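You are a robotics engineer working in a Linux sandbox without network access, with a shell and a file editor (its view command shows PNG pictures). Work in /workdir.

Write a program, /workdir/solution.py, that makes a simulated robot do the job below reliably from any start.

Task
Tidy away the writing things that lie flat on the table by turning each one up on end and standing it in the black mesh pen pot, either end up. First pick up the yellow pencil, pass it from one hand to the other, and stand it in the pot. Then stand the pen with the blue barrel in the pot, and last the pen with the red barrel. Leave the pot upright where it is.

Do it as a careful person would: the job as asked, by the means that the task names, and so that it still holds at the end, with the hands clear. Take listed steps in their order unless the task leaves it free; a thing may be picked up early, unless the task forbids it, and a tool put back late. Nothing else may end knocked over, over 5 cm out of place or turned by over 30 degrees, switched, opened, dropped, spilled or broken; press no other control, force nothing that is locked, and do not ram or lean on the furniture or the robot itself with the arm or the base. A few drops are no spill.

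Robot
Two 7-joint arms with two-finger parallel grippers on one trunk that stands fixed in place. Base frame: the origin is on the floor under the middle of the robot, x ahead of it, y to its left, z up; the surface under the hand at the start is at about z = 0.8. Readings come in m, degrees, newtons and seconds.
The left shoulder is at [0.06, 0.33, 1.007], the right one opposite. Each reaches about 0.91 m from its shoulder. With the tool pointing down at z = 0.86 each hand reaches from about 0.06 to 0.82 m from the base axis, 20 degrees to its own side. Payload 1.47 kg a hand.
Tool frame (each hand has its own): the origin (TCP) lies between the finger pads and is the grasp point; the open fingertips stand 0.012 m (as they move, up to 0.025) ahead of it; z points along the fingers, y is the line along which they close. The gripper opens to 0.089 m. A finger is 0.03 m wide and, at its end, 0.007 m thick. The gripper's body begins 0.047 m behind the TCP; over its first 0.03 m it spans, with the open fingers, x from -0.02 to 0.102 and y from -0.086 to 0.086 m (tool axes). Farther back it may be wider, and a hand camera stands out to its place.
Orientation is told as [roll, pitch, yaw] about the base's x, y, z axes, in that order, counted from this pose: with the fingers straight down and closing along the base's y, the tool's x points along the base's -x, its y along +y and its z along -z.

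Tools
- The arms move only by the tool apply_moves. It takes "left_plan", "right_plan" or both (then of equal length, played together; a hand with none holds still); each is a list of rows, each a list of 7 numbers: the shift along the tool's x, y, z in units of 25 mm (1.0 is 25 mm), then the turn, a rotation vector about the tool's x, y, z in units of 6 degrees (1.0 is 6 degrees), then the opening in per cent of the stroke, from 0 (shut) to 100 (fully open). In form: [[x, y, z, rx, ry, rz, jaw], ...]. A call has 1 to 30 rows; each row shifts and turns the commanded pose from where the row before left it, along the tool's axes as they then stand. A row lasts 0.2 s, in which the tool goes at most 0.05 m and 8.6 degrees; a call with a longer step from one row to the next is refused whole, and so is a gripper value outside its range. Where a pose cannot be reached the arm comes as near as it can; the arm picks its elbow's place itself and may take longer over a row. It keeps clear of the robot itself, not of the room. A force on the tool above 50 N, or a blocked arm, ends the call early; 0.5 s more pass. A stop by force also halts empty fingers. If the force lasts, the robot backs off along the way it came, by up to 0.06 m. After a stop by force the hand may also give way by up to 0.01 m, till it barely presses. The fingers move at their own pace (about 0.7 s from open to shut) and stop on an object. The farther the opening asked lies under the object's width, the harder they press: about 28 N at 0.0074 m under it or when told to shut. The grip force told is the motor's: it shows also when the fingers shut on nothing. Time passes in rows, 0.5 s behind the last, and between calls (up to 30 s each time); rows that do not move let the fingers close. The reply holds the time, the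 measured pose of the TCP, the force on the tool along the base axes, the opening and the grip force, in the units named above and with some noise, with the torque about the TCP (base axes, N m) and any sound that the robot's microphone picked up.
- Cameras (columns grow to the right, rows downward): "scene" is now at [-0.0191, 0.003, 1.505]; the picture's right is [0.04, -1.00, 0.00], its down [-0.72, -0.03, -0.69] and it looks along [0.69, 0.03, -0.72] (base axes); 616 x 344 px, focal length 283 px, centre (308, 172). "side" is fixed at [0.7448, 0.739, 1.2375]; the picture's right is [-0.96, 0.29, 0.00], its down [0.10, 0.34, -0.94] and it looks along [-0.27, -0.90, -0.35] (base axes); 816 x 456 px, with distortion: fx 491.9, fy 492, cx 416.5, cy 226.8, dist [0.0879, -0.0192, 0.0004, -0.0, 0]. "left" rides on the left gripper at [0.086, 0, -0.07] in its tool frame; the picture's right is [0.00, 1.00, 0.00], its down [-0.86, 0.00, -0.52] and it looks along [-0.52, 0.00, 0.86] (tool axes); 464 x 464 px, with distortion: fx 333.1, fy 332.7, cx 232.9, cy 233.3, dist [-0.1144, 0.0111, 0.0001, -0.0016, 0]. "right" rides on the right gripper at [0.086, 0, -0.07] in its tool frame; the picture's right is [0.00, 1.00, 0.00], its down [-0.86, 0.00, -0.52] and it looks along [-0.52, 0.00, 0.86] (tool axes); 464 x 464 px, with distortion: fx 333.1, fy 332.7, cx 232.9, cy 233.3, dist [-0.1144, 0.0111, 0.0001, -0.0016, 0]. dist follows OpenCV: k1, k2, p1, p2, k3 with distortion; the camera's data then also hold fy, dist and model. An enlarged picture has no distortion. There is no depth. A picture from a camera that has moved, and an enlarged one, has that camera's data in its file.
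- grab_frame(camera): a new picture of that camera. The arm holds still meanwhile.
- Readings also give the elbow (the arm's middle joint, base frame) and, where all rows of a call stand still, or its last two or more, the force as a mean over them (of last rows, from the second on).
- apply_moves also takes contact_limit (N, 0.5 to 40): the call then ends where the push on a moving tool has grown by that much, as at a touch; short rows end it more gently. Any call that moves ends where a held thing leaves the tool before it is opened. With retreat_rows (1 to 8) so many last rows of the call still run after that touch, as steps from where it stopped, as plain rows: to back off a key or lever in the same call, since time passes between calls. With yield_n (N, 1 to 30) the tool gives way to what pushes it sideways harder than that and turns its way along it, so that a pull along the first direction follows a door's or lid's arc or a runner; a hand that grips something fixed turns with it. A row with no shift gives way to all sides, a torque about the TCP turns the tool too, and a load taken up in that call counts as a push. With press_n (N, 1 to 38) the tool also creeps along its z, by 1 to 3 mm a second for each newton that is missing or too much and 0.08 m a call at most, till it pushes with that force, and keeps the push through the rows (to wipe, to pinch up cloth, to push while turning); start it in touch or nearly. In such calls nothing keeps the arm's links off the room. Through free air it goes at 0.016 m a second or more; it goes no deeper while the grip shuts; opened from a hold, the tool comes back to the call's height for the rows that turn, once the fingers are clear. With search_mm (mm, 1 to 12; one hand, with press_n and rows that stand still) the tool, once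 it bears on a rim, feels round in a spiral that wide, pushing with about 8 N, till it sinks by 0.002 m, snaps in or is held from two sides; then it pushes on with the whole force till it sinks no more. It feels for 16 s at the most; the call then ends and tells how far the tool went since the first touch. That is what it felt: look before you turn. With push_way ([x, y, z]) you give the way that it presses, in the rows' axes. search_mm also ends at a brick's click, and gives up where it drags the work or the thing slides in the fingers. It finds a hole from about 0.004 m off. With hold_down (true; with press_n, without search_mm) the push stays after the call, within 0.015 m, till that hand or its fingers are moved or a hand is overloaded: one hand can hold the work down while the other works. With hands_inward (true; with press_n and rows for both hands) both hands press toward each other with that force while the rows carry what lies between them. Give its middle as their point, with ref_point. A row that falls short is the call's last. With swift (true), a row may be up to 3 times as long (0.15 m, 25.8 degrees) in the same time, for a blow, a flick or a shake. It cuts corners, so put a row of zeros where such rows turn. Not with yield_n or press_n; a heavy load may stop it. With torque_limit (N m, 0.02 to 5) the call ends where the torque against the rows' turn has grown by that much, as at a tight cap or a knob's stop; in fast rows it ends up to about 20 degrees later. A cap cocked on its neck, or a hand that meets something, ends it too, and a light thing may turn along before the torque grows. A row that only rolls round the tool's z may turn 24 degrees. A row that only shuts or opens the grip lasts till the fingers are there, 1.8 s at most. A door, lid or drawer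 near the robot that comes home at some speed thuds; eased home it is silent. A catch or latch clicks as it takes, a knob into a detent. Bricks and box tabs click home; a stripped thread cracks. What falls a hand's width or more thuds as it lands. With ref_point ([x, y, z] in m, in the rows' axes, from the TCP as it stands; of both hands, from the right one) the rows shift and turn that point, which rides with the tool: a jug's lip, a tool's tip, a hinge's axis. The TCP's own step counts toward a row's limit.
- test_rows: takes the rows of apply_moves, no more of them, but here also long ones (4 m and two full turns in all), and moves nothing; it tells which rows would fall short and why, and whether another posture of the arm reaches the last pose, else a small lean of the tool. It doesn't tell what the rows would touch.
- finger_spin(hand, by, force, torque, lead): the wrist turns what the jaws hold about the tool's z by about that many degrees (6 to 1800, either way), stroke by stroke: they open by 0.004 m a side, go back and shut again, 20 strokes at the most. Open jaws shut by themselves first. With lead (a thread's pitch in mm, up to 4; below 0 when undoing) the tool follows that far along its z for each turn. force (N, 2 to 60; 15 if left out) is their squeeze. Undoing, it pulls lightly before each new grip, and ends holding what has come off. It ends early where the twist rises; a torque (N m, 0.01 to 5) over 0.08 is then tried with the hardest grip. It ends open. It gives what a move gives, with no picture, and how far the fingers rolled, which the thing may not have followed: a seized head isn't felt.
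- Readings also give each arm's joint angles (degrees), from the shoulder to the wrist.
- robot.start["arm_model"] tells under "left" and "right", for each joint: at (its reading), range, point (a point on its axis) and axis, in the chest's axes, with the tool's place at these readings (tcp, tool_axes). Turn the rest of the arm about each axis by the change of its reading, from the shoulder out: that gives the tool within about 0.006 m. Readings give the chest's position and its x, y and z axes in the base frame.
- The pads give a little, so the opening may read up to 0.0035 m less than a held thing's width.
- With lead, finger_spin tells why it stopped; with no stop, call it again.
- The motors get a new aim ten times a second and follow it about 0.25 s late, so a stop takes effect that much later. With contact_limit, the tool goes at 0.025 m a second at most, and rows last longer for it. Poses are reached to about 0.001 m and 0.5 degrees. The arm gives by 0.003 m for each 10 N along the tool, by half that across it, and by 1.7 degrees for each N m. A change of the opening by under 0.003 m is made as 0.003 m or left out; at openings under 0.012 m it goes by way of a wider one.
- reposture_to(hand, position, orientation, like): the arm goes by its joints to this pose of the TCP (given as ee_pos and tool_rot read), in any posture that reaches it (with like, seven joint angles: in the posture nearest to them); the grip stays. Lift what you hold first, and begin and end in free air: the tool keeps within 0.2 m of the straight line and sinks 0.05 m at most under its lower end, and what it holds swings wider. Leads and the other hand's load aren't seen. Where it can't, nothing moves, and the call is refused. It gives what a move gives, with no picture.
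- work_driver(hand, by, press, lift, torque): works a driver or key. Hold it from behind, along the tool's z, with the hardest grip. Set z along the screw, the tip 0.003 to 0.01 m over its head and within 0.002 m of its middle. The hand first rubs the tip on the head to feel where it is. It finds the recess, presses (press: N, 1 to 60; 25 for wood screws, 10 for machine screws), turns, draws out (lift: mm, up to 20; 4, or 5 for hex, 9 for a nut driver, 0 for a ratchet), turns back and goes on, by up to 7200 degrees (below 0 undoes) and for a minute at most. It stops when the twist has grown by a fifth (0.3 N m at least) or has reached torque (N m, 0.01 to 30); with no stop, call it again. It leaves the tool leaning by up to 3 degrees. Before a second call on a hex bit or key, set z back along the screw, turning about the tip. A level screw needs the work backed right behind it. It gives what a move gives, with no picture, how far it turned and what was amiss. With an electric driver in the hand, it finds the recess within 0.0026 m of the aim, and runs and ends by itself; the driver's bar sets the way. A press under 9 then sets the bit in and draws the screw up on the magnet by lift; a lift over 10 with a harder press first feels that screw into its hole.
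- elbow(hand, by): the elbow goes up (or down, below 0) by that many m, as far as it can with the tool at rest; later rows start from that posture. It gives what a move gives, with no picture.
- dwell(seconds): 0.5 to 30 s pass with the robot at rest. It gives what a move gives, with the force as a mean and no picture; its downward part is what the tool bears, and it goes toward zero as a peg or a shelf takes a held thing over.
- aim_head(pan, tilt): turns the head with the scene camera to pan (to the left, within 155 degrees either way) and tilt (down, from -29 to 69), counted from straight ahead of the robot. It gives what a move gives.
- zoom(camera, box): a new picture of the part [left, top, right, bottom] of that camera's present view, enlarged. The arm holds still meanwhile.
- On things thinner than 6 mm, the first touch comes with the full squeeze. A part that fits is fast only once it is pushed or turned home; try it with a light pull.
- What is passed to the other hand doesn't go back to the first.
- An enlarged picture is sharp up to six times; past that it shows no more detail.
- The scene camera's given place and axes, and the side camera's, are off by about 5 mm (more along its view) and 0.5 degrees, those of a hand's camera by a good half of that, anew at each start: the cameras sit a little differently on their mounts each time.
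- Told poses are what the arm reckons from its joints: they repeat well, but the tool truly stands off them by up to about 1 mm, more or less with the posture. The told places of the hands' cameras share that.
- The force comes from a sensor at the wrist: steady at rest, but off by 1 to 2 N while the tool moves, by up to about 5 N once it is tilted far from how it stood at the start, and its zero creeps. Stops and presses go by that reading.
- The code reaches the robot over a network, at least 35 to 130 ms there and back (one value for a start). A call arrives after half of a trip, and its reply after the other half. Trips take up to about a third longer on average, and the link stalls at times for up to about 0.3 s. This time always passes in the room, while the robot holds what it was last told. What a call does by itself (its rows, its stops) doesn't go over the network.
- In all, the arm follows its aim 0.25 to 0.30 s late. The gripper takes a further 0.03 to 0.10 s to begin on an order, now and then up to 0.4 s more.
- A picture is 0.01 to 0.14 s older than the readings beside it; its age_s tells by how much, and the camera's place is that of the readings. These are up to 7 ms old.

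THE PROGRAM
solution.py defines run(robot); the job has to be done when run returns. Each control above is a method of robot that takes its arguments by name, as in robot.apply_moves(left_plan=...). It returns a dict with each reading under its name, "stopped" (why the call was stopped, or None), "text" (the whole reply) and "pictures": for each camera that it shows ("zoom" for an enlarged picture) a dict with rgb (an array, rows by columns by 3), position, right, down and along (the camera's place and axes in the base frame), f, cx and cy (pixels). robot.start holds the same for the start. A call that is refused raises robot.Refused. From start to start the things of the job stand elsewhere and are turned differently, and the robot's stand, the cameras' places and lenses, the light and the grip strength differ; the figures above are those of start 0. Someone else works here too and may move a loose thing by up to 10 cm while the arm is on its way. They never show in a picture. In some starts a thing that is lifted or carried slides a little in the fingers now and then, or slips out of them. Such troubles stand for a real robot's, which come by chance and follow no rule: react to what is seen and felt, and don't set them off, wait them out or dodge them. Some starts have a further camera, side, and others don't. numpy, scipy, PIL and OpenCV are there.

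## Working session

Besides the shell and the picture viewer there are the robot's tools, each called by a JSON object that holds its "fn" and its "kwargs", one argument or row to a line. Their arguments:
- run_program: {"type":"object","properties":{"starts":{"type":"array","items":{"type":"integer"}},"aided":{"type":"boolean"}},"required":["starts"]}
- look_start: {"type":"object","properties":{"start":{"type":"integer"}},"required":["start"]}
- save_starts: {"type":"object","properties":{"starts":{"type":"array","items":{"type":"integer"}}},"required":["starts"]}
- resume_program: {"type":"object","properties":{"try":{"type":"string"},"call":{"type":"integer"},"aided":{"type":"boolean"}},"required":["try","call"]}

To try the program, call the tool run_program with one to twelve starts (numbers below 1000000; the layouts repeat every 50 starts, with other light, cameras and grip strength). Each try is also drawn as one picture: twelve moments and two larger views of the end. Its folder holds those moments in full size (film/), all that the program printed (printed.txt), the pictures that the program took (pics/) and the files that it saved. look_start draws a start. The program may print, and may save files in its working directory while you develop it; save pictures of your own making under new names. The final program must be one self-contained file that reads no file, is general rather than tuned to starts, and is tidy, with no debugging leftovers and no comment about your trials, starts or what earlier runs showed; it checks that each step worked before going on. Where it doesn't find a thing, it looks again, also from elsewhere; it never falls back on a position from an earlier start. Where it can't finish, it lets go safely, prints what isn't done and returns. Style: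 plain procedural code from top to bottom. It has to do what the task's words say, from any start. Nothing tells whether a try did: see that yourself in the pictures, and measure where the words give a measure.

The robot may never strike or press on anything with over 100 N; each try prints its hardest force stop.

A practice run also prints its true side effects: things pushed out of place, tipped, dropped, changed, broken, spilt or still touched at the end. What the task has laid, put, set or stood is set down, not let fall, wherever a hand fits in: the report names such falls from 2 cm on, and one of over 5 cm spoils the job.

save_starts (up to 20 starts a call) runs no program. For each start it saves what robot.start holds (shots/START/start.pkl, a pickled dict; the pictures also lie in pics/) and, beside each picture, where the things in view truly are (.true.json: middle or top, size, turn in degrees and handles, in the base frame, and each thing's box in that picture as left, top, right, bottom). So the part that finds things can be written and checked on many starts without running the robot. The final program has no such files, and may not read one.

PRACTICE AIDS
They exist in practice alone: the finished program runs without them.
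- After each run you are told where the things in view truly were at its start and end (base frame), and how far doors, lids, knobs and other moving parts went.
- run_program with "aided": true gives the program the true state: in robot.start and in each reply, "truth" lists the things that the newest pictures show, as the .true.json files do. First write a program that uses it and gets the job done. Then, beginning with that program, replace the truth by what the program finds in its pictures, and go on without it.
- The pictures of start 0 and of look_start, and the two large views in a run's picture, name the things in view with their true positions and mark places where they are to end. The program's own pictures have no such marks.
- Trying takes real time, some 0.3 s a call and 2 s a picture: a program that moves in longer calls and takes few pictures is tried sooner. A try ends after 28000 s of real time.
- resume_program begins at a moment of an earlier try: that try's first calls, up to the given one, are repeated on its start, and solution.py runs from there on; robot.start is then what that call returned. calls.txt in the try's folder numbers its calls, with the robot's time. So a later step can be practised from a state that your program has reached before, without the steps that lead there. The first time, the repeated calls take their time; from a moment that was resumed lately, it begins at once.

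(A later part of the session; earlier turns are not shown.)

View /workdir/dev/g.png

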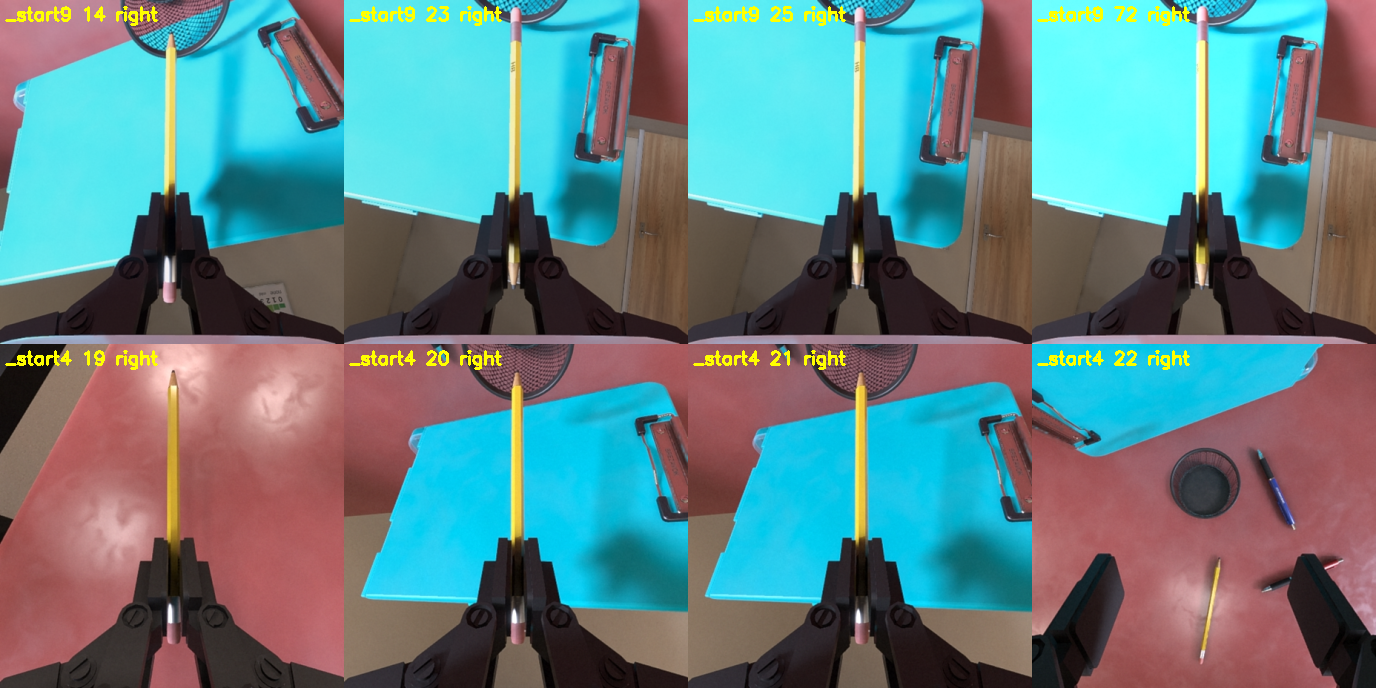

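```bash
cd /workdir && wc -l src/*.py dev/wrap.py && cat src/00_head.py src/10_see.py
```

```text
  102 src/00_head.py
  227 src/10_see.py
  328 src/20_plan.py
  429 src/30_act.py
   59 dev/wrap.py
 1145 total
"""Stand the pencil (passed from hand to hand), the blue pen and the red pen in the mesh pot.

A writing thing is called a stick here; its pose is its middle and the way to its point.
It is gripped near one end by a tilted hand, with its long part in view of the hand's camera.
Half a turn of the wrist then hangs it upright, so that it can be lowered into the pot.
Lengths are in m; angles are in degrees unless they come from np.radians.
"""
import itertools

import cv2
import numpy as np
from scipy.spatial.transform import Rotation

TABLE_Z = 0.8
UP = np.array([0.0, 0.0, 1.0])
TOOL_DOWN = np.diag([-1.0, 1.0, -1.0])
SIDE = {"left": 1.0, "right": -1.0}
OTHER = {"left": "right", "right": "left"}

STROKE = 0.089
FINGER_END = 0.025
FINGER_HALF = 0.015
FINGER_THICK = 0.007
PAD_CORNER = np.array([-0.01, 0.0, 0.02])           # about where the pads hold a stick
CAMERA_PLACE = np.array([0.086, 0.0, -0.07])
CAMERA_CLEAR_VIEW = np.array([-0.4, 0.0, 0.92])     # from a hand's camera, past the fingertips

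POT_RADIUS = 0.039
POT_HEIGHT = 0.098
POT_FLOOR = 0.004

ELBOW_STRAIGHT = 35                     # the elbow joint's angle when the arm is all but stretched
BOX_MARGIN = 0.02                       # kept round tall things, whose place is known only roughly
TILTS = {25: 0.5, 35: 0.0, 45: 0.3}     # tilts of the hand against a stick, and their costs
TAKE_DEPTH = 0.012                      # how deep the taking hand's pads reach round the pencil
TAKE_OPENING = 0.032
LET_GO = 0.020                          # the opening that frees a stick in the pot
SET_GAPS = (0.003, 0.009)               # between a stick's foot and the pot's floor as it is let go
HOVER = POT_HEIGHT + 0.015              # the way down from over the rim
DETOUR_COST = 6.0                       # of moving a stick into the open before gripping it

# Ways to set a stick in the pot: how far from the middle it meets the floor and the rim's level,
# both counted the way it leans, and the cost. The first ones lean it on the rim, where it stays put.
SETTINGS = np.array([(0.008, 0.029, 0.0), (0.016, 0.029, 0.3), (0.023, 0.029, 0.8),
                     (-0.005, 0.005, 1.5), (-0.022, -0.016, 2.0)])

# The desk's cluttered ends, as boxes (lowest and highest corner) that the arms stay out of.
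DESK_ENDS = [np.array([[0.2, 0.66, TABLE_Z], [1.2, 1.2, TABLE_Z + 0.24]]),
             np.array([[0.2, -1.2, TABLE_Z], [1.2, -0.6, TABLE_Z + 0.1]])]

# Stretches along each stick, counted from its middle toward its point: its ends, the coloured
# barrel and the black rubber. "holds" are the places, near either end, where it is gripped.
PEN = {"radius": 0.005, "ends": (-0.072, 0.065), "barrel": (-0.063, 0.014),
       "rubber": (0.016, 0.050), "holds": (-0.050, 0.041)}
STICKS = {
    "pencil": {"radius": 0.004, "ends": (-0.086, 0.086), "barrel": (-0.062, 0.072),
               "ferrule": -0.069, "cone": 0.076, "holds": (-0.052, 0.055)},
    "blue pen": PEN,
    "red pen": PEN,
}


# ---------------------------------------------------------------- geometry

def unit(v):
    return v / np.maximum(np.linalg.norm(v, axis=-1, keepdims=True), 1e-9)


def level(angle):
    """Horizontal unit vectors at these angles (radians) from straight ahead."""
    return np.stack([np.cos(angle), np.sin(angle), np.zeros_like(angle)], axis=-1)


def turn(axis, degrees):
    """Rotation matrices about the x, y or z axis."""
    vectors = np.radians(degrees)[..., None] * np.eye(3)["xyz".index(axis)]
    return Rotation.from_rotvec(vectors).as_matrix()


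def turned(matrices, vectors):
    return np.einsum("...ij,...j->...i", matrices, vectors)


def every(*choices):
    """All combinations of the choices, one to a row."""
    return np.stack(np.meshgrid(*choices, indexing="ij"), axis=-1).reshape(-1, len(choices))


def climb(score, guesses, step, keep=3):
    """Refine the best few guesses on ever finer grids; return the winner and its score."""
    scores = np.concatenate([score(guesses[i:i + 2000]) for i in range(0, len(guesses), 2000)])
    around = every(*[(0, -1, 1, -0.5, 0.5)] * len(step)) * step
    results = []
    for best in guesses[np.argsort(-scores)[:keep]]:
        for scale in (1, 1, 0.5, 0.5, 0.25, 0.12):
            near = best + around * scale
            values = score(near)
            best = near[values.argmax()]
        results.append((best, values.max()))
    return max(results, key=lambda result: result[1])


# ---------------------------------------------------------------- pictures

def project(view, points):
    """Pixel columns and rows of points in the base frame."""
    seen = (points - view["position"]) @ np.array([view["right"], view["down"], view["along"]]).T
    depth = np.maximum(seen[..., 2], 1e-3)
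    return (view["cx"] + view["f"] * seen[..., 0] / depth,
            view["cy"] + view["f"] * seen[..., 1] / depth)


def on_level(view, columns, rows, height):
    """Where the rays through these pixels come down to a height."""
    rays = (np.outer(columns - view["cx"], view["right"]) + np.outer(rows - view["cy"], view["down"])
            + view["f"] * view["along"])
    return view["position"] + rays * ((height - view["position"][2]) / np.minimum(rays[:, 2:], -1))


def sample(view, layer, points):
    """A layer's values at the points; NaN outside the picture."""
    columns, rows = (a.reshape(len(points), -1).astype(np.float32) for a in project(view, points))
    values = cv2.remap(view[layer], columns, rows, cv2.INTER_LINEAR, borderValue=np.nan)
    return values.reshape(points.shape[:-1])


def with_layers(picture):
    """The picture with layers that tell how much each pixel has of each thing's colour."""
    red, green, blue = cv2.split(cv2.GaussianBlur(picture["rgb"].astype(np.float32), (0, 0), 0.7))
    total = red + green + blue + 30
    most, least = np.max([red, green, blue], axis=0) + 12, np.min([red, green, blue], axis=0) + 12
    redness = (red - (green + blue) / 2) / total
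    desk = redness[(redness > 0.1) & (np.abs(green - blue) < 0.06 * total)]
    desk_redness = np.median(desk) if len(desk) > 0.1 * redness.size else 0.22
    return {**picture,
            "pencil": np.clip(((np.minimum(red, green) - blue) / total - 0.04) / 0.18, 0, 1),
            "blue pen": np.clip(((blue - np.maximum(red, 1.3 * green)) / total + 0.02) / 0.18, 0, 1),
            "red pen": np.clip((redness - np.float32(desk_redness)) / 0.18, -0.2, 1.5),
            "teal": (np.minimum(green, blue) - red) / total,
            "black": 1.5 * least / most - np.log(most),
            "redness": redness}


def camera_shift(view, tcp, axes):
    """How far a hand's camera sits from its told place, from the outline of the open fingers."""
    outline, outward = [], []
    for side, t in itertools.product((-1, 1), np.linspace(0, 1, 12)):
        outline += [(0.0150, side * 0.0507, 0.006 - 0.010 * t), (0.0135, side * (0.0465 + 0.003 * t), 0.0112),
                    (0.010 - 0.020 * t, side * 0.0444, 0.0108), (-0.0142, side * 0.0444, 0.006 - 0.020 * t)]
        outward += [(0, side, 0), (0.7, 0, 0.7), (0, -side, 0), (0, -side, 0)]
    outline, outward = tcp + np.array(outline) @ axes.T, np.array(outward) @ axes.T

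    def score(shifts):
        points = outline - shifts[:, None]
        steps = [sample(view, "black", points - gap * outward) - sample(view, "black", points + gap * outward)
                 for gap in (0.0004, 0.001, 0.0025)]
        return np.nan_to_num(np.tanh(steps)).mean(axis=(0, 2))

    span = np.arange(-0.012, 0.0121, 0.002)
    best, value = climb(score, every(span, span, span), [0.0015] * 3, keep=5)
    note("camera", best, value)
    return best @ axes, value


def ridge(view, layer, points, across, radius, floor=-np.inf):
    """By how much a layer is higher on a rod, highlights and lettering apart, than on both sides of it."""
    def at(offsets):
        return np.max([sample(view, layer, points + offset * across) for offset in offsets], axis=0)

    half = radius * np.array([0.25, 0.6])
    beside = np.mean([at([radius + gap, -radius - gap]) for gap in (0.0005, 0.003)], axis=0)
    return (at(half) + at(-half)) / 2 - np.maximum(beside, floor)


def stretch_seen(view, name, part, middles, ways):
    """How well the picture shows a stick's barrel or rubber at each pose: from about 0 to 1."""
    radius, (start, end) = STICKS[name]["radius"], STICKS[name][part]
    across = unit(np.cross(ways, middles - view["position"]))[:, None]
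    skin = middles[:, None] + 0.8 * radius * np.cross(ways[:, None], across)
    gaps = np.array([0.001, 0.0025, 0.005])
    places = np.concatenate([np.linspace(start + 0.002, end - 0.002, 12),
                             start + gaps, end - gaps, start - gaps, end + gaps])
    weights = np.repeat([0.75 / 12, 0.25 / 6, -0.25 / 6], [12, 6, 6])
    seen = ridge(view, name if part == "barrel" else "black", skin + places[:, None] * ways[:, None], across, radius + 0.0007)
    return np.tanh(1.5 * np.maximum(np.nan_to_num(seen), 0)) @ weights


def find_lying(view, name):
    """The pose of a stick that lies on the table, or None."""
    height = TABLE_Z + STICKS[name]["radius"]
    start, end = STICKS[name]["barrel"]
    cell = 0.0025
    xs, ys = np.arange(0.2, 1.0, cell), np.arange(-0.65, 0.7, cell)
    grid = every(xs, ys, [height]).reshape(len(xs), len(ys), 3)
    colour = np.clip(np.nan_to_num(sample(view, name, grid)), 0, 1)
    thin = cv2.morphologyEx(cv2.blur(colour, (3, 3)), cv2.MORPH_TOPHAT, np.ones((11, 11)))
    guesses = []
    for angle in np.radians(np.arange(0, 180, 5)):
        half = np.int32(np.round((end - start) / 2 / cell * level(angle)[1::-1]))
        bar = cv2.line(np.zeros((61, 61), np.float32), 30 - half, 30 + half, 1.0)
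        along = cv2.filter2D(thin, -1, bar / bar.sum())
        for spot in grid[(along > 0.25) & (along == cv2.dilate(along, np.ones((21, 21))))]:
            guesses += [[*(spot - (start + end) / 2 * level(way))[:2], way] for way in (angle, angle + np.pi)]
    if not guesses:
        return None

    def poses(rows):
        return np.insert(rows[..., :2], 2, height, axis=-1), level(rows[..., 2])

    def score(rows):
        middles, ways = poses(rows)
        barrel = stretch_seen(view, name, "barrel", middles, ways)
        if "rubber" in STICKS[name]:
            rubber = stretch_seen(view, name, "rubber", middles, ways)
            return 0.6 * np.minimum(barrel, rubber) + 0.2 * (barrel + rubber)
        ferrule, cone = (sample(view, "redness", middles + STICKS[name][part] * ways + 0.003 * UP) for part in ("ferrule", "cone"))
        return barrel * (1 + np.clip(np.nan_to_num(cone - ferrule), -0.1, 0.1))

    best, value = climb(score, np.array(guesses), [0.004, 0.004, 0.04], keep=5)
    note("lying", name, best, value)
    return poses(best) if value > 0.45 else None


def find_held(view, held, tcp, tool):
    """A held stick's pose in the tool frame, which may have slid or swung between the pads; or None.

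    The pose is fitted to the barrel's two ends. The near one lies in the fingers' shade and counts for less."""
    name, middle, way = held
    stick = STICKS[name]
    camera = (view["position"] - tcp) @ tool
    ahead = np.sign(way @ [1, 0, 1])
    grip = (PAD_CORNER - middle) @ way

    def skin(middles, ways, places):
        facing = 0.8 * stick["radius"] * ahead * np.cross([0, 1, 0], ways)
        return (middles + facing)[..., None, :] + places[:, None] * ways[..., None, :]

    def bearing(points):
        return np.arctan2((points - camera)[..., 0], (points - camera)[..., 2])

    places = np.arange(-0.14, 0.14, 0.0005)
    skews = np.linspace(-0.06, 0.06, 25)
    lines = skin(middle, way, places) * [1, 0, 1] + np.outer(skews, places - grip)[..., None] * [0, 1, 0]
    colours = np.clip(ridge(view, name, tcp + lines @ tool.T, tool[:, 1], stick["radius"], floor=0), 0, 1)
    clearest = np.nansum(colours, axis=1).argmax()
    colour = colours[clearest]
    full = np.sort(np.nan_to_num(colour))[-60]
    gain = np.cumsum(np.nan_to_num(colour - full * np.where(ahead * (places - grip) > 0.02, 0.45, 0.25)))
    last = np.argmax(gain - np.minimum.accumulate(gain))
    first = last - np.argmin(gain[last::-1])
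    seen = bearing(skin(middle, way, places[[first, last]]))
    weights = np.array([0.4, 1.0])[::int(ahead)] * np.isfinite(colour.take([first - 3, last + 3], mode="clip"))

    swing, slide = every(np.arange(-25, 25.1, 0.25), np.arange(-0.03, 0.0301, 0.0005)).T
    ways = unit(turn("y", swing) @ (way * [1, 0, 1]) + [0, skews[clearest], 0])
    middles = (middle + grip * way) * [1, 0, 1] + (slide - grip)[:, None] * ways
    per_slide = np.abs(bearing(skin(middle, way, places[[first, last]] + 0.001)) - seen) / 0.001
    misfit = np.abs(bearing(skin(middles, ways, np.array(stick["barrel"]))) - seen) / per_slide @ weights
    best = np.argmin(misfit + 0.25 * np.abs(slide) + 0.0005 * np.abs(swing))
    note("held", name, "full", full, "ends", places[[first, last]] - stick["barrel"], "swing", swing[best], "slide", slide[best], "skew", skews[clearest], "misfit", misfit[best])
    return (name, middles[best], ways[best]) if full > 0.2 and misfit[best] < 0.008 else None


def find_standing(views, name, pot):
    """The pose of a stick that has its foot on the pot's floor and its top out of the rim, or None."""
    back, point = STICKS[name]["ends"]
    span = np.arange(-0.032, 0.033, 0.008)
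    spots = every(span, span)
    spots = spots[np.linalg.norm(spots, axis=1) < 0.035]
    tops = np.vstack([spots, 0.033 * level(np.radians(np.arange(0, 360, 8)))[:, :2]])
    guesses = np.array([[*foot, *top] for foot in spots for top in tops])
    found = []
    for sign, low in ((1, -back), (-1, point)):

        def poses(rows):
            feet = pot + np.insert(rows[..., :2], 2, POT_FLOOR, axis=-1)
            rising = unit(pot + np.insert(rows[..., 2:], 2, POT_HEIGHT, axis=-1) - feet)
            return feet + low * rising, sign * rising

        def score(rows):
            outside = np.maximum(np.linalg.norm(rows.reshape(-1, 2, 2), axis=2) - 0.036, 0).sum(axis=1)
            return np.mean([stretch_seen(view, name, "barrel", *poses(rows)) for view in views], axis=0) - 50 * outside

        best, value = climb(score, guesses, [0.004] * 4)
        found.append((value, poses(best)))
        note("standing", name, best, value)
    value, pose = max(found, key=lambda result: result[0])
    return pose if value > 0.08 else None


def pot_likeness(view, feet):
    """How well the picture shows the pot's dark rim and floor, for each place of the pot."""
    spokes = level(np.linspace(0, 2 * np.pi, 32, endpoint=False))
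    rim = feet[:, None] + POT_RADIUS * spokes + (POT_HEIGHT - 0.002) * UP
    across = unit(np.cross(np.cross(UP, spokes), rim - view["position"]))
    rim_seen = np.clip(ridge(view, "black", rim, across, 0.002), -0.1, 0.6)
    floor_seen = np.clip(sample(view, "black", feet[:, None] + (POT_RADIUS - 0.005) * spokes + POT_FLOOR * UP)
                         - sample(view, "black", feet[:, None] + (POT_RADIUS + 0.008) * spokes + POT_FLOOR * UP),
                         -0.3, 0.5)
    return np.nan_to_num(1.5 * rim_seen).mean(axis=1) + np.nan_to_num(0.7 * floor_seen).mean(axis=1)


def find_pot(view, near=None, within=0.0):
    """The middle of the pot's foot, or None. It is sought near a place, or all over the table."""
    if near is None:
        guesses = every(np.arange(0.3, 0.95, 0.006), np.arange(-0.45, 0.45, 0.006))
    else:
        span = np.arange(-within, within, 0.002)
        guesses = near[:2] + every(span, span)
    best, score = climb(lambda rows: pot_likeness(view, np.insert(rows, 2, TABLE_Z, axis=1)),
                        guesses, [0.003, 0.003], keep=10)
    note("pot", best, score)
    return np.append(best, TABLE_Z) if score > (0.5 if near is None else 0.25) else None


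def find_lid(view):
    """The box (lowest and highest corner) round the teal case with its upright lid, or None."""
    count, labels, stats, _ = cv2.connectedComponentsWithStats(
        cv2.morphologyEx(np.uint8(view["teal"] > 0.12), cv2.MORPH_OPEN, np.ones((5, 5), np.uint8)))
    if count < 2 or stats[1:, cv2.CC_STAT_AREA].max() < 500:
        return None
    rows, columns = np.nonzero(labels == 1 + stats[1:, cv2.CC_STAT_AREA].argmax())
    spots = on_level(view, columns, rows, TABLE_Z + 0.015)
    front = np.percentile(spots[:, 0], 2)
    rays = spots - view["position"]
    face = view["position"] + rays * (front - view["position"][0]) / rays[:, :1]
    return np.array([[front, face[:, 1].min(), TABLE_Z], [front + 0.3, face[:, 1].max(), face[:, 2].max()]])
```

```bash
cd /workdir && cat src/20_plan.py
```

```text
# ---------------------------------------------------------------- the arms and the room round them

def pose_of(job, hand):
    """The TCP and the tool's axes (as columns), from the latest readings."""
    rotation = Rotation.from_euler("xyz", job["now"][hand + "_tool_rot"], degrees=True)
    return np.array(job["now"][hand + "_ee_pos"]), rotation.as_matrix() @ TOOL_DOWN


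def turn_needed(job, hand, tools):
    """The angle between the hand as it stands and each of these tool axes."""
    return np.degrees(Rotation.from_matrix(pose_of(job, hand)[1].T @ tools).magnitude())


def arm_frames(job, hand, joints):
    """For rows of joint angles: each joint's point and axis, the TCP and the tool's axes."""
    model = job["arms"][hand]
    rotation = np.tile(np.array(job["now"]["chest axes"]).T, (len(joints), 1, 1))
    origin = np.array(job["now"]["chest position"])
    points, axes = [], []
    for angles, at, point, axis in zip(joints.T, model["at"], model["point"], model["axis"]):
        points.append(origin + rotation @ point)
        axes.append(rotation @ axis)
        rotation = rotation @ Rotation.from_rotvec(np.outer(angles - at, axis), degrees=True).as_matrix()
        origin = points[-1] - rotation @ point
    return (np.stack(points, axis=1), np.stack(axes, axis=1),
            origin + rotation @ model["tcp"], rotation @ np.array(model["tool_axes"]).T)


def postures(job, hand, tcps, tools):
    """Elbow-up joint angles for rows of tool poses, and how awkward each is (inf: out of reach)."""
    model = job["arms"][hand]
    low, high = np.array(model["range"]).T
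    low[3] = ELBOW_STRAIGHT
    reach = tcps - 0.25 * tools[:, :, 2] - model["point"][0]
    rest = np.tile([0.0, 10.0, -15.0, 90.0, 0.0, 70.0, 0.0], (len(tcps), 1))
    rest[:, 0] = 15 - SIDE[hand] * np.degrees(np.arctan2(reach[:, 1], reach[:, 0]))
    joints = rest.copy()
    for step in range(30):
        points, axes, tcp, tool = arm_frames(job, hand, joints)
        miss = np.hstack([tcps - tcp, 0.2 * (tools[:, :, 2] - tool[:, :, 2])])
        slopes = np.concatenate([np.cross(axes, tcp[:, None] - points),
                                 0.2 * np.cross(axes, tool[:, None, :, 2])], axis=2)
        jacobian = slopes.transpose(0, 2, 1)
        relax = np.radians(rest - joints) * (0.2 if step < 20 else 0.0)
        pull = np.linalg.solve(jacobian @ slopes + 1e-4 * np.eye(6), (miss - turned(jacobian, relax))[..., None])
        change = np.degrees(relax + turned(slopes, pull[..., 0]))
        change /= np.maximum(1, np.abs(change).max(axis=1, keepdims=True) / 20)
        joints = np.clip(joints + change, low, high)
    spin = np.arctan2(np.sum(np.cross(tool[:, :, 0], tools[:, :, 0]) * axes[:, 6], axis=1),
                      np.sum(tool[:, :, 0] * tools[:, :, 0], axis=1))
    joints[:, 6] = (joints[:, 6] + np.degrees(spin) + 180) % 360 - 180
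    excess = [(ELBOW_STRAIGHT + 15 - joints[:, 3]) / 15, (joints[:, 3] - 150) / 10,
              (np.abs(joints[:, 4]) - 70) / 25, (30 - joints[:, 5]) / 12, (np.abs(joints[:, 6]) - 140) / 12]
    strain = np.sum(np.maximum(excess, 0) ** 2, axis=0)
    return joints, np.where(np.linalg.norm(miss, axis=1) < 0.001, strain, np.inf)


def stick_points(name, middle, way):
    """Points along a stick, from its back end to its point."""
    return middle[..., None, :] + np.linspace(*STICKS[name]["ends"], 15)[:, None] * way[..., None, :]


def hand_balls(opening, held=None):
    """Balls (x, y, z, radius; tool frame) that fill out a hand up to the wrist, and what it holds."""
    balls = [(0.092, 0, -0.082, 0.021), (0.055, 0, -0.107, 0.012), (-0.042, 0, -0.101, 0.027),
             (0, 0, -0.165, 0.043), (0, 0, -0.205, 0.046), (0, 0, -0.245, 0.052)]
    for side in (-1, 1):
        pad = side * opening / 2
        balls += [(x, pad + side * 0.0035, z, 0.005) for x in (-0.011, 0, 0.011) for z in (0.021, 0.009, -0.006)]
        balls += [(0, pad + side * 0.007, 0.008, 0.007), (0, pad + side * 0.012, -0.021, 0.015),
                  (0, pad + side * 0.027, -0.035, 0.014), (0, pad + side * 0.042, -0.045, 0.012),
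                  (0, side * 0.027, -0.068, 0.028), (0, 0, -0.068, 0.027),
                  (0, side * 0.020, -0.100, 0.034), (0, side * 0.010, -0.130, 0.039)]
    if held is not None:
        balls += [(*point, STICKS[held[0]]["radius"]) for point in stick_points(*held)]
    return np.array(balls)


def fixed_distance(job, points):
    """Distance from the points to the pot's wall and to the boxes."""
    offset = points - job["pot"]
    distances = [np.hypot(np.linalg.norm(offset[..., :2], axis=-1) - POT_RADIUS,
                          np.maximum(offset[..., 2] - POT_HEIGHT, 0)) - 0.002]
    margin = BOX_MARGIN * np.clip(offset[..., 2] / 0.08, 0.1, 1)
    for low, high in job["boxes"]:
        outside = np.maximum(low - points, points - high)
        distances.append(np.linalg.norm(np.maximum(outside, 0), axis=-1) + np.minimum(outside.max(axis=-1), 0) - margin)
    return np.min(distances, axis=0)


def stick_distance(job, points, but=None):
    """Distance from the points to the sticks that are not in a hand."""
    distances = [np.ones(points.shape[:-1])]
    for name, (middle, way) in {**job["lying"], **job["standing"]}.items():
        if name != but:
            nearest = middle + np.clip((points - middle) @ way, *STICKS[name]["ends"])[..., None] * way
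            distances.append(np.linalg.norm(points - nearest, axis=-1) - STICKS[name]["radius"])
    return np.min(distances, axis=0)


def free_distance(job, points, but=None):
    return np.minimum(fixed_distance(job, points), stick_distance(job, points, but))


def assess(job, hand, tcps, tools, opening, held=None, but=None, in_transit=False):
    """For rows of tool poses: the arm's strain (inf: impossible), and the room round it and its load.

    In transit, the fingers keep off the table too, and everything keeps off the other hand."""
    joints, strain = postures(job, hand, tcps, tools)
    balls = hand_balls(opening, held)
    points = arm_frames(job, hand, joints)[0]
    forearm = points[:, None, 5] + np.linspace(0, 0.6, 4)[:, None] * (points[:, None, 3] - points[:, None, 5])
    centres = np.concatenate([tcps[:, None] + turned(tools[:, None], balls[:, :3]), forearm], axis=1)
    radii = np.append(balls[:, 3], [0.06] * 4)
    over_table = np.where((radii > 0.02) | in_transit, centres[..., 2] - TABLE_Z, np.inf)
    distances = np.minimum(fixed_distance(job, centres), over_table)
    if in_transit:
        other = OTHER[hand]
        tcp, tool = pose_of(job, other)
        balls = hand_balls(job["now"][other + "_gripper_width"], job["held"].get(other))
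        gaps = np.linalg.norm(centres[:, :, None] - tcp - balls[:, :3] @ tool.T, axis=-1) - balls[:, 3]
        distances = np.minimum(distances, gaps.min(axis=-1))
    room = (distances - radii).min(axis=1)
    return (np.where(room > 0.001, strain, np.inf),
            np.minimum(room, (stick_distance(job, centres, but) - radii).min(axis=1)))


def path_cost(job, hand, tcps, tools, offsets, opening, held=None, but=None):
    """The cost of each pose together with its way in, which leads through the offsets."""
    stations = np.concatenate([tcps + offset for offset in offsets])
    strain, room = assess(job, hand, stations, np.tile(tools, (len(offsets), 1, 1)), opening, held, but)
    return strain.reshape(len(offsets), -1).max(axis=0) + tightness(room.reshape(len(offsets), -1).min(axis=0))


def tightness(room):
    return 8 * np.exp(-room / 0.008)


# ---------------------------------------------------------------- choosing poses

def stick_frames(ahead, away):
    """Tool axes of an untilted hand: x along the stick's long part, z away from the hand."""
    ahead, away = np.broadcast_arrays(ahead, away)
    return np.stack([ahead, np.cross(away, ahead), away], axis=-1)


def grip_points(tilts, depths):
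    """Where a stick's axis crosses the pads (tool frame), so deep behind their foremost corner."""
    angles = np.radians(tilts)
    return np.stack([depths * np.sin(angles) - FINGER_HALF * np.clip(tilts / 15, -1, 1),
                     0 * angles, FINGER_END - depths * np.cos(angles)], axis=-1)


def in_tool(name, middle, way, tcp, tool):
    return name, (middle - tcp) @ tool, way @ tool


def long_part(held):
    """Of a held stick: the hand's tilt against it, and its far end in the tool frame."""
    name, middle, way = held
    back, point = (middle + end * way for end in STICKS[name]["ends"])
    foot, ahead = (point, way) if way @ [1, 0, 1] > 0 else (back, -way)
    return np.degrees(np.arctan2(ahead[2], ahead[0])), foot


def changing(job, hand, tools):
    """A small cost for turning the hand, so that a second look does not upset a good choice."""
    return np.minimum(turn_needed(job, hand, tools) / 30, 1.0)


def plan_stand(job, hand, held):
    """The best pose to stand a held stick in the pot. Early sticks lean away, out of the later ones' way."""
    tilt, foot = long_part(held)
    heading, bearing, setting, gap = every(SIDE[hand] * np.arange(-45, 91, 15), np.arange(0, 360, 30),
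                                           range(len(SETTINGS)), SET_GAPS).T
    at_floor, at_rim, price = SETTINGS[setting.astype(int)].T
    forward, outward = level(np.radians(heading)), level(np.radians(bearing))
    rising = unit((at_rim - at_floor)[:, None] * outward + (POT_HEIGHT - POT_FLOOR) * UP)
    frames = stick_frames(-rising, unit(np.cross(rising, np.cross(forward, rising))))
    tools = frames @ turn("y", tilt)
    spots = at_floor[:, None] * outward + (POT_FLOOR + gap)[:, None] * UP
    tcps = job["pot"] + spots - tools @ foot
    heights = np.linspace(0, HOVER, 5)[:, None] * UP
    body = tcps[:, None] + turned(tools[:, None], stick_points(*held))
    room = stick_distance(job, body[:, :, None] + np.linspace(0, HOVER, 12)[:, None] * UP).min(axis=(1, 2))
    to_come = len(STICKS) - 1 - len(job["standing"])
    cost = path_cost(job, hand, tcps, tools, heights, LET_GO) + 0.5 * tightness(room - STICKS[held[0]]["radius"])
    cost += price + 200 * (gap - SET_GAPS[0]) + 0.4 * to_come ** 2 * (1 - outward[:, 0]) + changing(job, hand, tools)
    for spot in job["blocked"]:
        cost += 4 * np.exp(-np.linalg.norm(spots - spot, axis=1) / 0.012)
    best = cost.argmin()
    return {"cost": cost[best], "spot": spots[best], "frame": frames[best],
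            "dbg": (heading[best], bearing[best], setting[best], 1000 * gap[best], room[best] - STICKS[held[0]]["radius"])}


def plan_grasp(job, hand, name, middle, way, tilt_costs, anyhow=False):
    """The best grip on a lying stick. With anyhow, it need only serve to shift it along the table."""
    stick = STICKS[name]
    rolls = (-8, -4, 0, 4, 8) if anyhow else (-4, 0, 4)
    inward = np.arange(-0.01, 0.1, 0.015) if anyhow else (0,)
    sign, tilt, roll, inward = every((1, -1), list(tilt_costs), rolls, inward).T
    places = np.where(sign > 0, *stick["holds"]) + sign * inward
    tools = stick_frames(sign[:, None] * way, -UP) @ turn("x", roll) @ turn("y", tilt)
    plans = []
    for play, price in ((0.018, 0.0), (0.010, 0.5)):
        opening = 2 * stick["radius"] + 0.002 + play
        depths = stick["radius"] - (opening / 2 + FINGER_THICK) * np.abs(np.sin(np.radians(roll)))
        tcps = middle + places[:, None] * way - turned(tools, grip_points(tilt, depths))
        cost = path_cost(job, hand, tcps, tools, [height * UP for height in (0, 0.03, 0.06)], opening, but=name)
        cost += np.array([tilt_costs[t] for t in tilt]) + price + 0.3 * (sign < 0) + changing(job, hand, tools)
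        cost += 6 * (1 - depths / stick["radius"])
        best = cost.argmin()
        plans.append({"cost": cost[best], "hand": hand, "tcp": tcps[best], "tool": tools[best],
                      "opening": opening, "kind": "shift" if anyhow else "grip", "way_out": UP,
                      "held": in_tool(name, middle, way, tcps[best], tools[best]),
                      "dbg": (sign[best], tilt[best], roll[best], inward[best], play)})
    return cheapest(plans)


def plan_rake(job, hand, name, middle, way):
    """The best way to draw a stick sideways into the open with the shut fingers, as with a blade."""
    radius = STICKS[name]["radius"]
    side, flip, roll, place, length = every((1, -1), (0, 180), (20, 30, 37, 45), (-0.045, 0, 0.045), (0.05, 0.08)).T
    frames = stick_frames(side[:, None] * way, -UP)
    pulls = frames[:, :, 1]
    tools = frames @ turn("x", roll)
    touches = middle + place[:, None] * way
    edges = touches - radius * UP - (radius / np.tan(np.radians(45 - roll / 2)) + 0.005)[:, None] * pulls
    tcps = edges - tools @ [0, FINGER_THICK, FINGER_END]
    tools = tools @ turn("z", flip)
    strokes = length[:, None] * pulls
    ways_out = tools[:, :, 2] / tools[:, 2:, 2]
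    offsets = [0.06 * ways_out, 0.03 * ways_out, 0, strokes / 2, strokes + 0.015 * pulls]
    cost = path_cost(job, hand, tcps, tools, offsets, 0, but=name)
    cost += 20 * np.abs(place) + changing(job, hand, tools)
    cost += crowding(job, hand, name, touches + strokes) - crowding(job, hand, name, touches)
    best = cost.argmin()
    return {"cost": cost[best], "hand": hand, "tcp": tcps[best], "tool": tools[best], "opening": 0.0,
            "kind": "rake", "way_out": ways_out[best], "stroke": strokes[best], "dbg": (side[best], flip[best], roll[best], place[best], length[best])}


def crowding(job, hand, name, spots):
    """How bad these spots are for gripping a stick: hemmed in, or too far from or near to the arm."""
    reach = np.linalg.norm((spots - job["arms"][hand]["point"][0])[..., :2], axis=-1)
    return 40 * (np.maximum(0.1 - free_distance(job, spots, name), 0)
                 + np.maximum(reach - 0.62, 0) + np.maximum(0.45 - spots[..., 0], 0))


def plan_lay(job, hand):
    """The pose that lays the held stick down in the open, where it is easy to grip anew."""
    held = name, middle, way = job["held"][hand]
    tcp, tool = pose_of(job, hand)
    x, y, heading = every(np.arange(0.48, 0.7, 0.05), SIDE[hand] * np.arange(0, 0.26, 0.05), np.arange(0, 360, 30)).T
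    middles = np.column_stack([x, y, 0 * x + TABLE_Z + STICKS[name]["radius"]])
    frames = stick_frames(level(np.radians(heading)), -UP)
    tools = frames @ turn("y", long_part(held)[0])
    tcps = middles - tools @ middle
    later = []
    for flip in (0, 180):
        grips = frames @ turn("z", flip)
        later.append(path_cost(job, hand, middles - 0.05 * grips[:, :, 0] + 0.025 * UP, grips @ turn("y", 35), [0], 0.03))
    cost = path_cost(job, hand, tcps, tools, [0, 0.05 * UP], 0.03, held) + np.min(later, axis=0)
    cost += 5 * np.linalg.norm(tcps - tcp, axis=1) + turn_needed(job, hand, tools) / 90
    cost += crowding(job, hand, name, stick_points(name, middles, frames[:, :, 0])).max(axis=1)
    best = cost.argmin()
    return tcps[best], tools[best]


def plan_view(job, hand, target):
    """A pose from which the hand's camera looks steeply down at a point from close by."""
    heading, tilt, distance = every(np.arange(0, 360, 20), (-40, -25, -12, 0, 15, 30), (0.28, 0.35, 0.45)).T
    tools = stick_frames(level(np.radians(heading)), -UP) @ turn("y", tilt)
    tcps = target - turned(tools, CAMERA_PLACE + distance[:, None] * CAMERA_CLEAR_VIEW)
    strain, room = assess(job, hand, tcps, tools, STROKE)
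    slant = np.linalg.norm((tools @ CAMERA_CLEAR_VIEW)[:, :2], axis=1)
    cost = (strain + tightness(room - 0.02) + 10 * distance + 4 * slant + turn_needed(job, hand, tools) / 180
            + 2 * np.linalg.norm(tcps - pose_of(job, hand)[0], axis=1))
    best = cost.argmin()
    return {"cost": cost[best], "hand": hand, "tcp": tcps[best], "tool": tools[best]}


def cheapest(plans):
    return min(plans, key=lambda plan: plan["cost"])


def standing_costs(job, hands, name):
    """For each hand and each tilt of its grip, how much harder it is to stand the stick than at best."""
    costs = {hand: {} for hand in hands}
    for hand, tilt in itertools.product(hands, TILTS):
        way = turn("y", -tilt)[:, 0]
        middle = grip_points(tilt, STICKS[name]["radius"]) - STICKS[name]["holds"][0] * way
        costs[hand][tilt] = TILTS[tilt] + min(plan_stand(job, hand, (name, middle, way))["cost"], 50)
    least = min(min(by_tilt.values()) for by_tilt in costs.values())
    return {hand: {tilt: cost - least for tilt, cost in by_tilt.items()} for hand, by_tilt in costs.items()}


def taking_pose(name, middle, way, giver_tcp, giver_tool, tilts):
    """The pose that takes a stick by the end which the other hand leaves free, pads parallel to its pads."""
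    toward = np.sign(np.sum((giver_tcp - middle) * way, axis=-1))
    ahead = toward[..., None] * way
    tools = stick_frames(ahead, np.cross(giver_tool[..., 1], ahead)) @ turn("y", tilts)
    places = np.where(toward > 0, *STICKS[name]["holds"])
    return middle + places[..., None] * way - turned(tools, grip_points(tilts, TAKE_DEPTH)), tools


def plan_pass(job, giver, tilt_costs):
    """Where the giving hand offers its stick, and at which tilt the other hand takes it."""
    held = name, middle, way = job["held"][giver]
    x, y, z, heading, tilt = every((0.48, 0.56), (-0.15, 0, 0.15), TABLE_Z + np.array([0.08, 0.16]),
                                   -SIDE[giver] * np.array([70, 90, 110]), list(tilt_costs)).T
    middles = np.column_stack([x, y, z])
    tools = stick_frames(level(np.radians(heading)), -UP) @ turn("y", long_part(held)[0])
    tcps = middles - tools @ middle
    taker_tcps, taker_tools = taking_pose(name, middles, tools @ way, tcps, tools, tilt)
    balls = hand_balls(TAKE_OPENING)
    between = ((tcps[:, None] + turned(tools[:, None], balls[:, :3]))[:, None]
               - (taker_tcps[:, None] + turned(taker_tools[:, None], balls[:, :3]))[:, :, None])
    room = (np.linalg.norm(between, axis=-1) - balls[:, 3] - balls[:, 3, None]).min(axis=(1, 2))
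    cost = (path_cost(job, giver, tcps, tools, [0, -0.06 * tools[:, :, 2]], TAKE_OPENING, held)
            + path_cost(job, OTHER[giver], taker_tcps, taker_tools, [0, -0.06 * taker_tools[:, :, 2]], TAKE_OPENING)
            + tightness(room) + np.array([tilt_costs[t] for t in tilt]) + 5 * (z - TABLE_Z) + np.abs(y)
            + np.exp(-free_distance(job, stick_points(name, middles, tools @ way) * [1, 1, 0]
                                    + TABLE_Z * UP).min(axis=1) / 0.04))
    best = cost.argmin()
    return {"cost": cost[best], "tcp": tcps[best], "tool": tools[best], "tilt": tilt[best],
            "dbg": (x[best], y[best], z[best], heading[best], tilt[best], room[best])}
```

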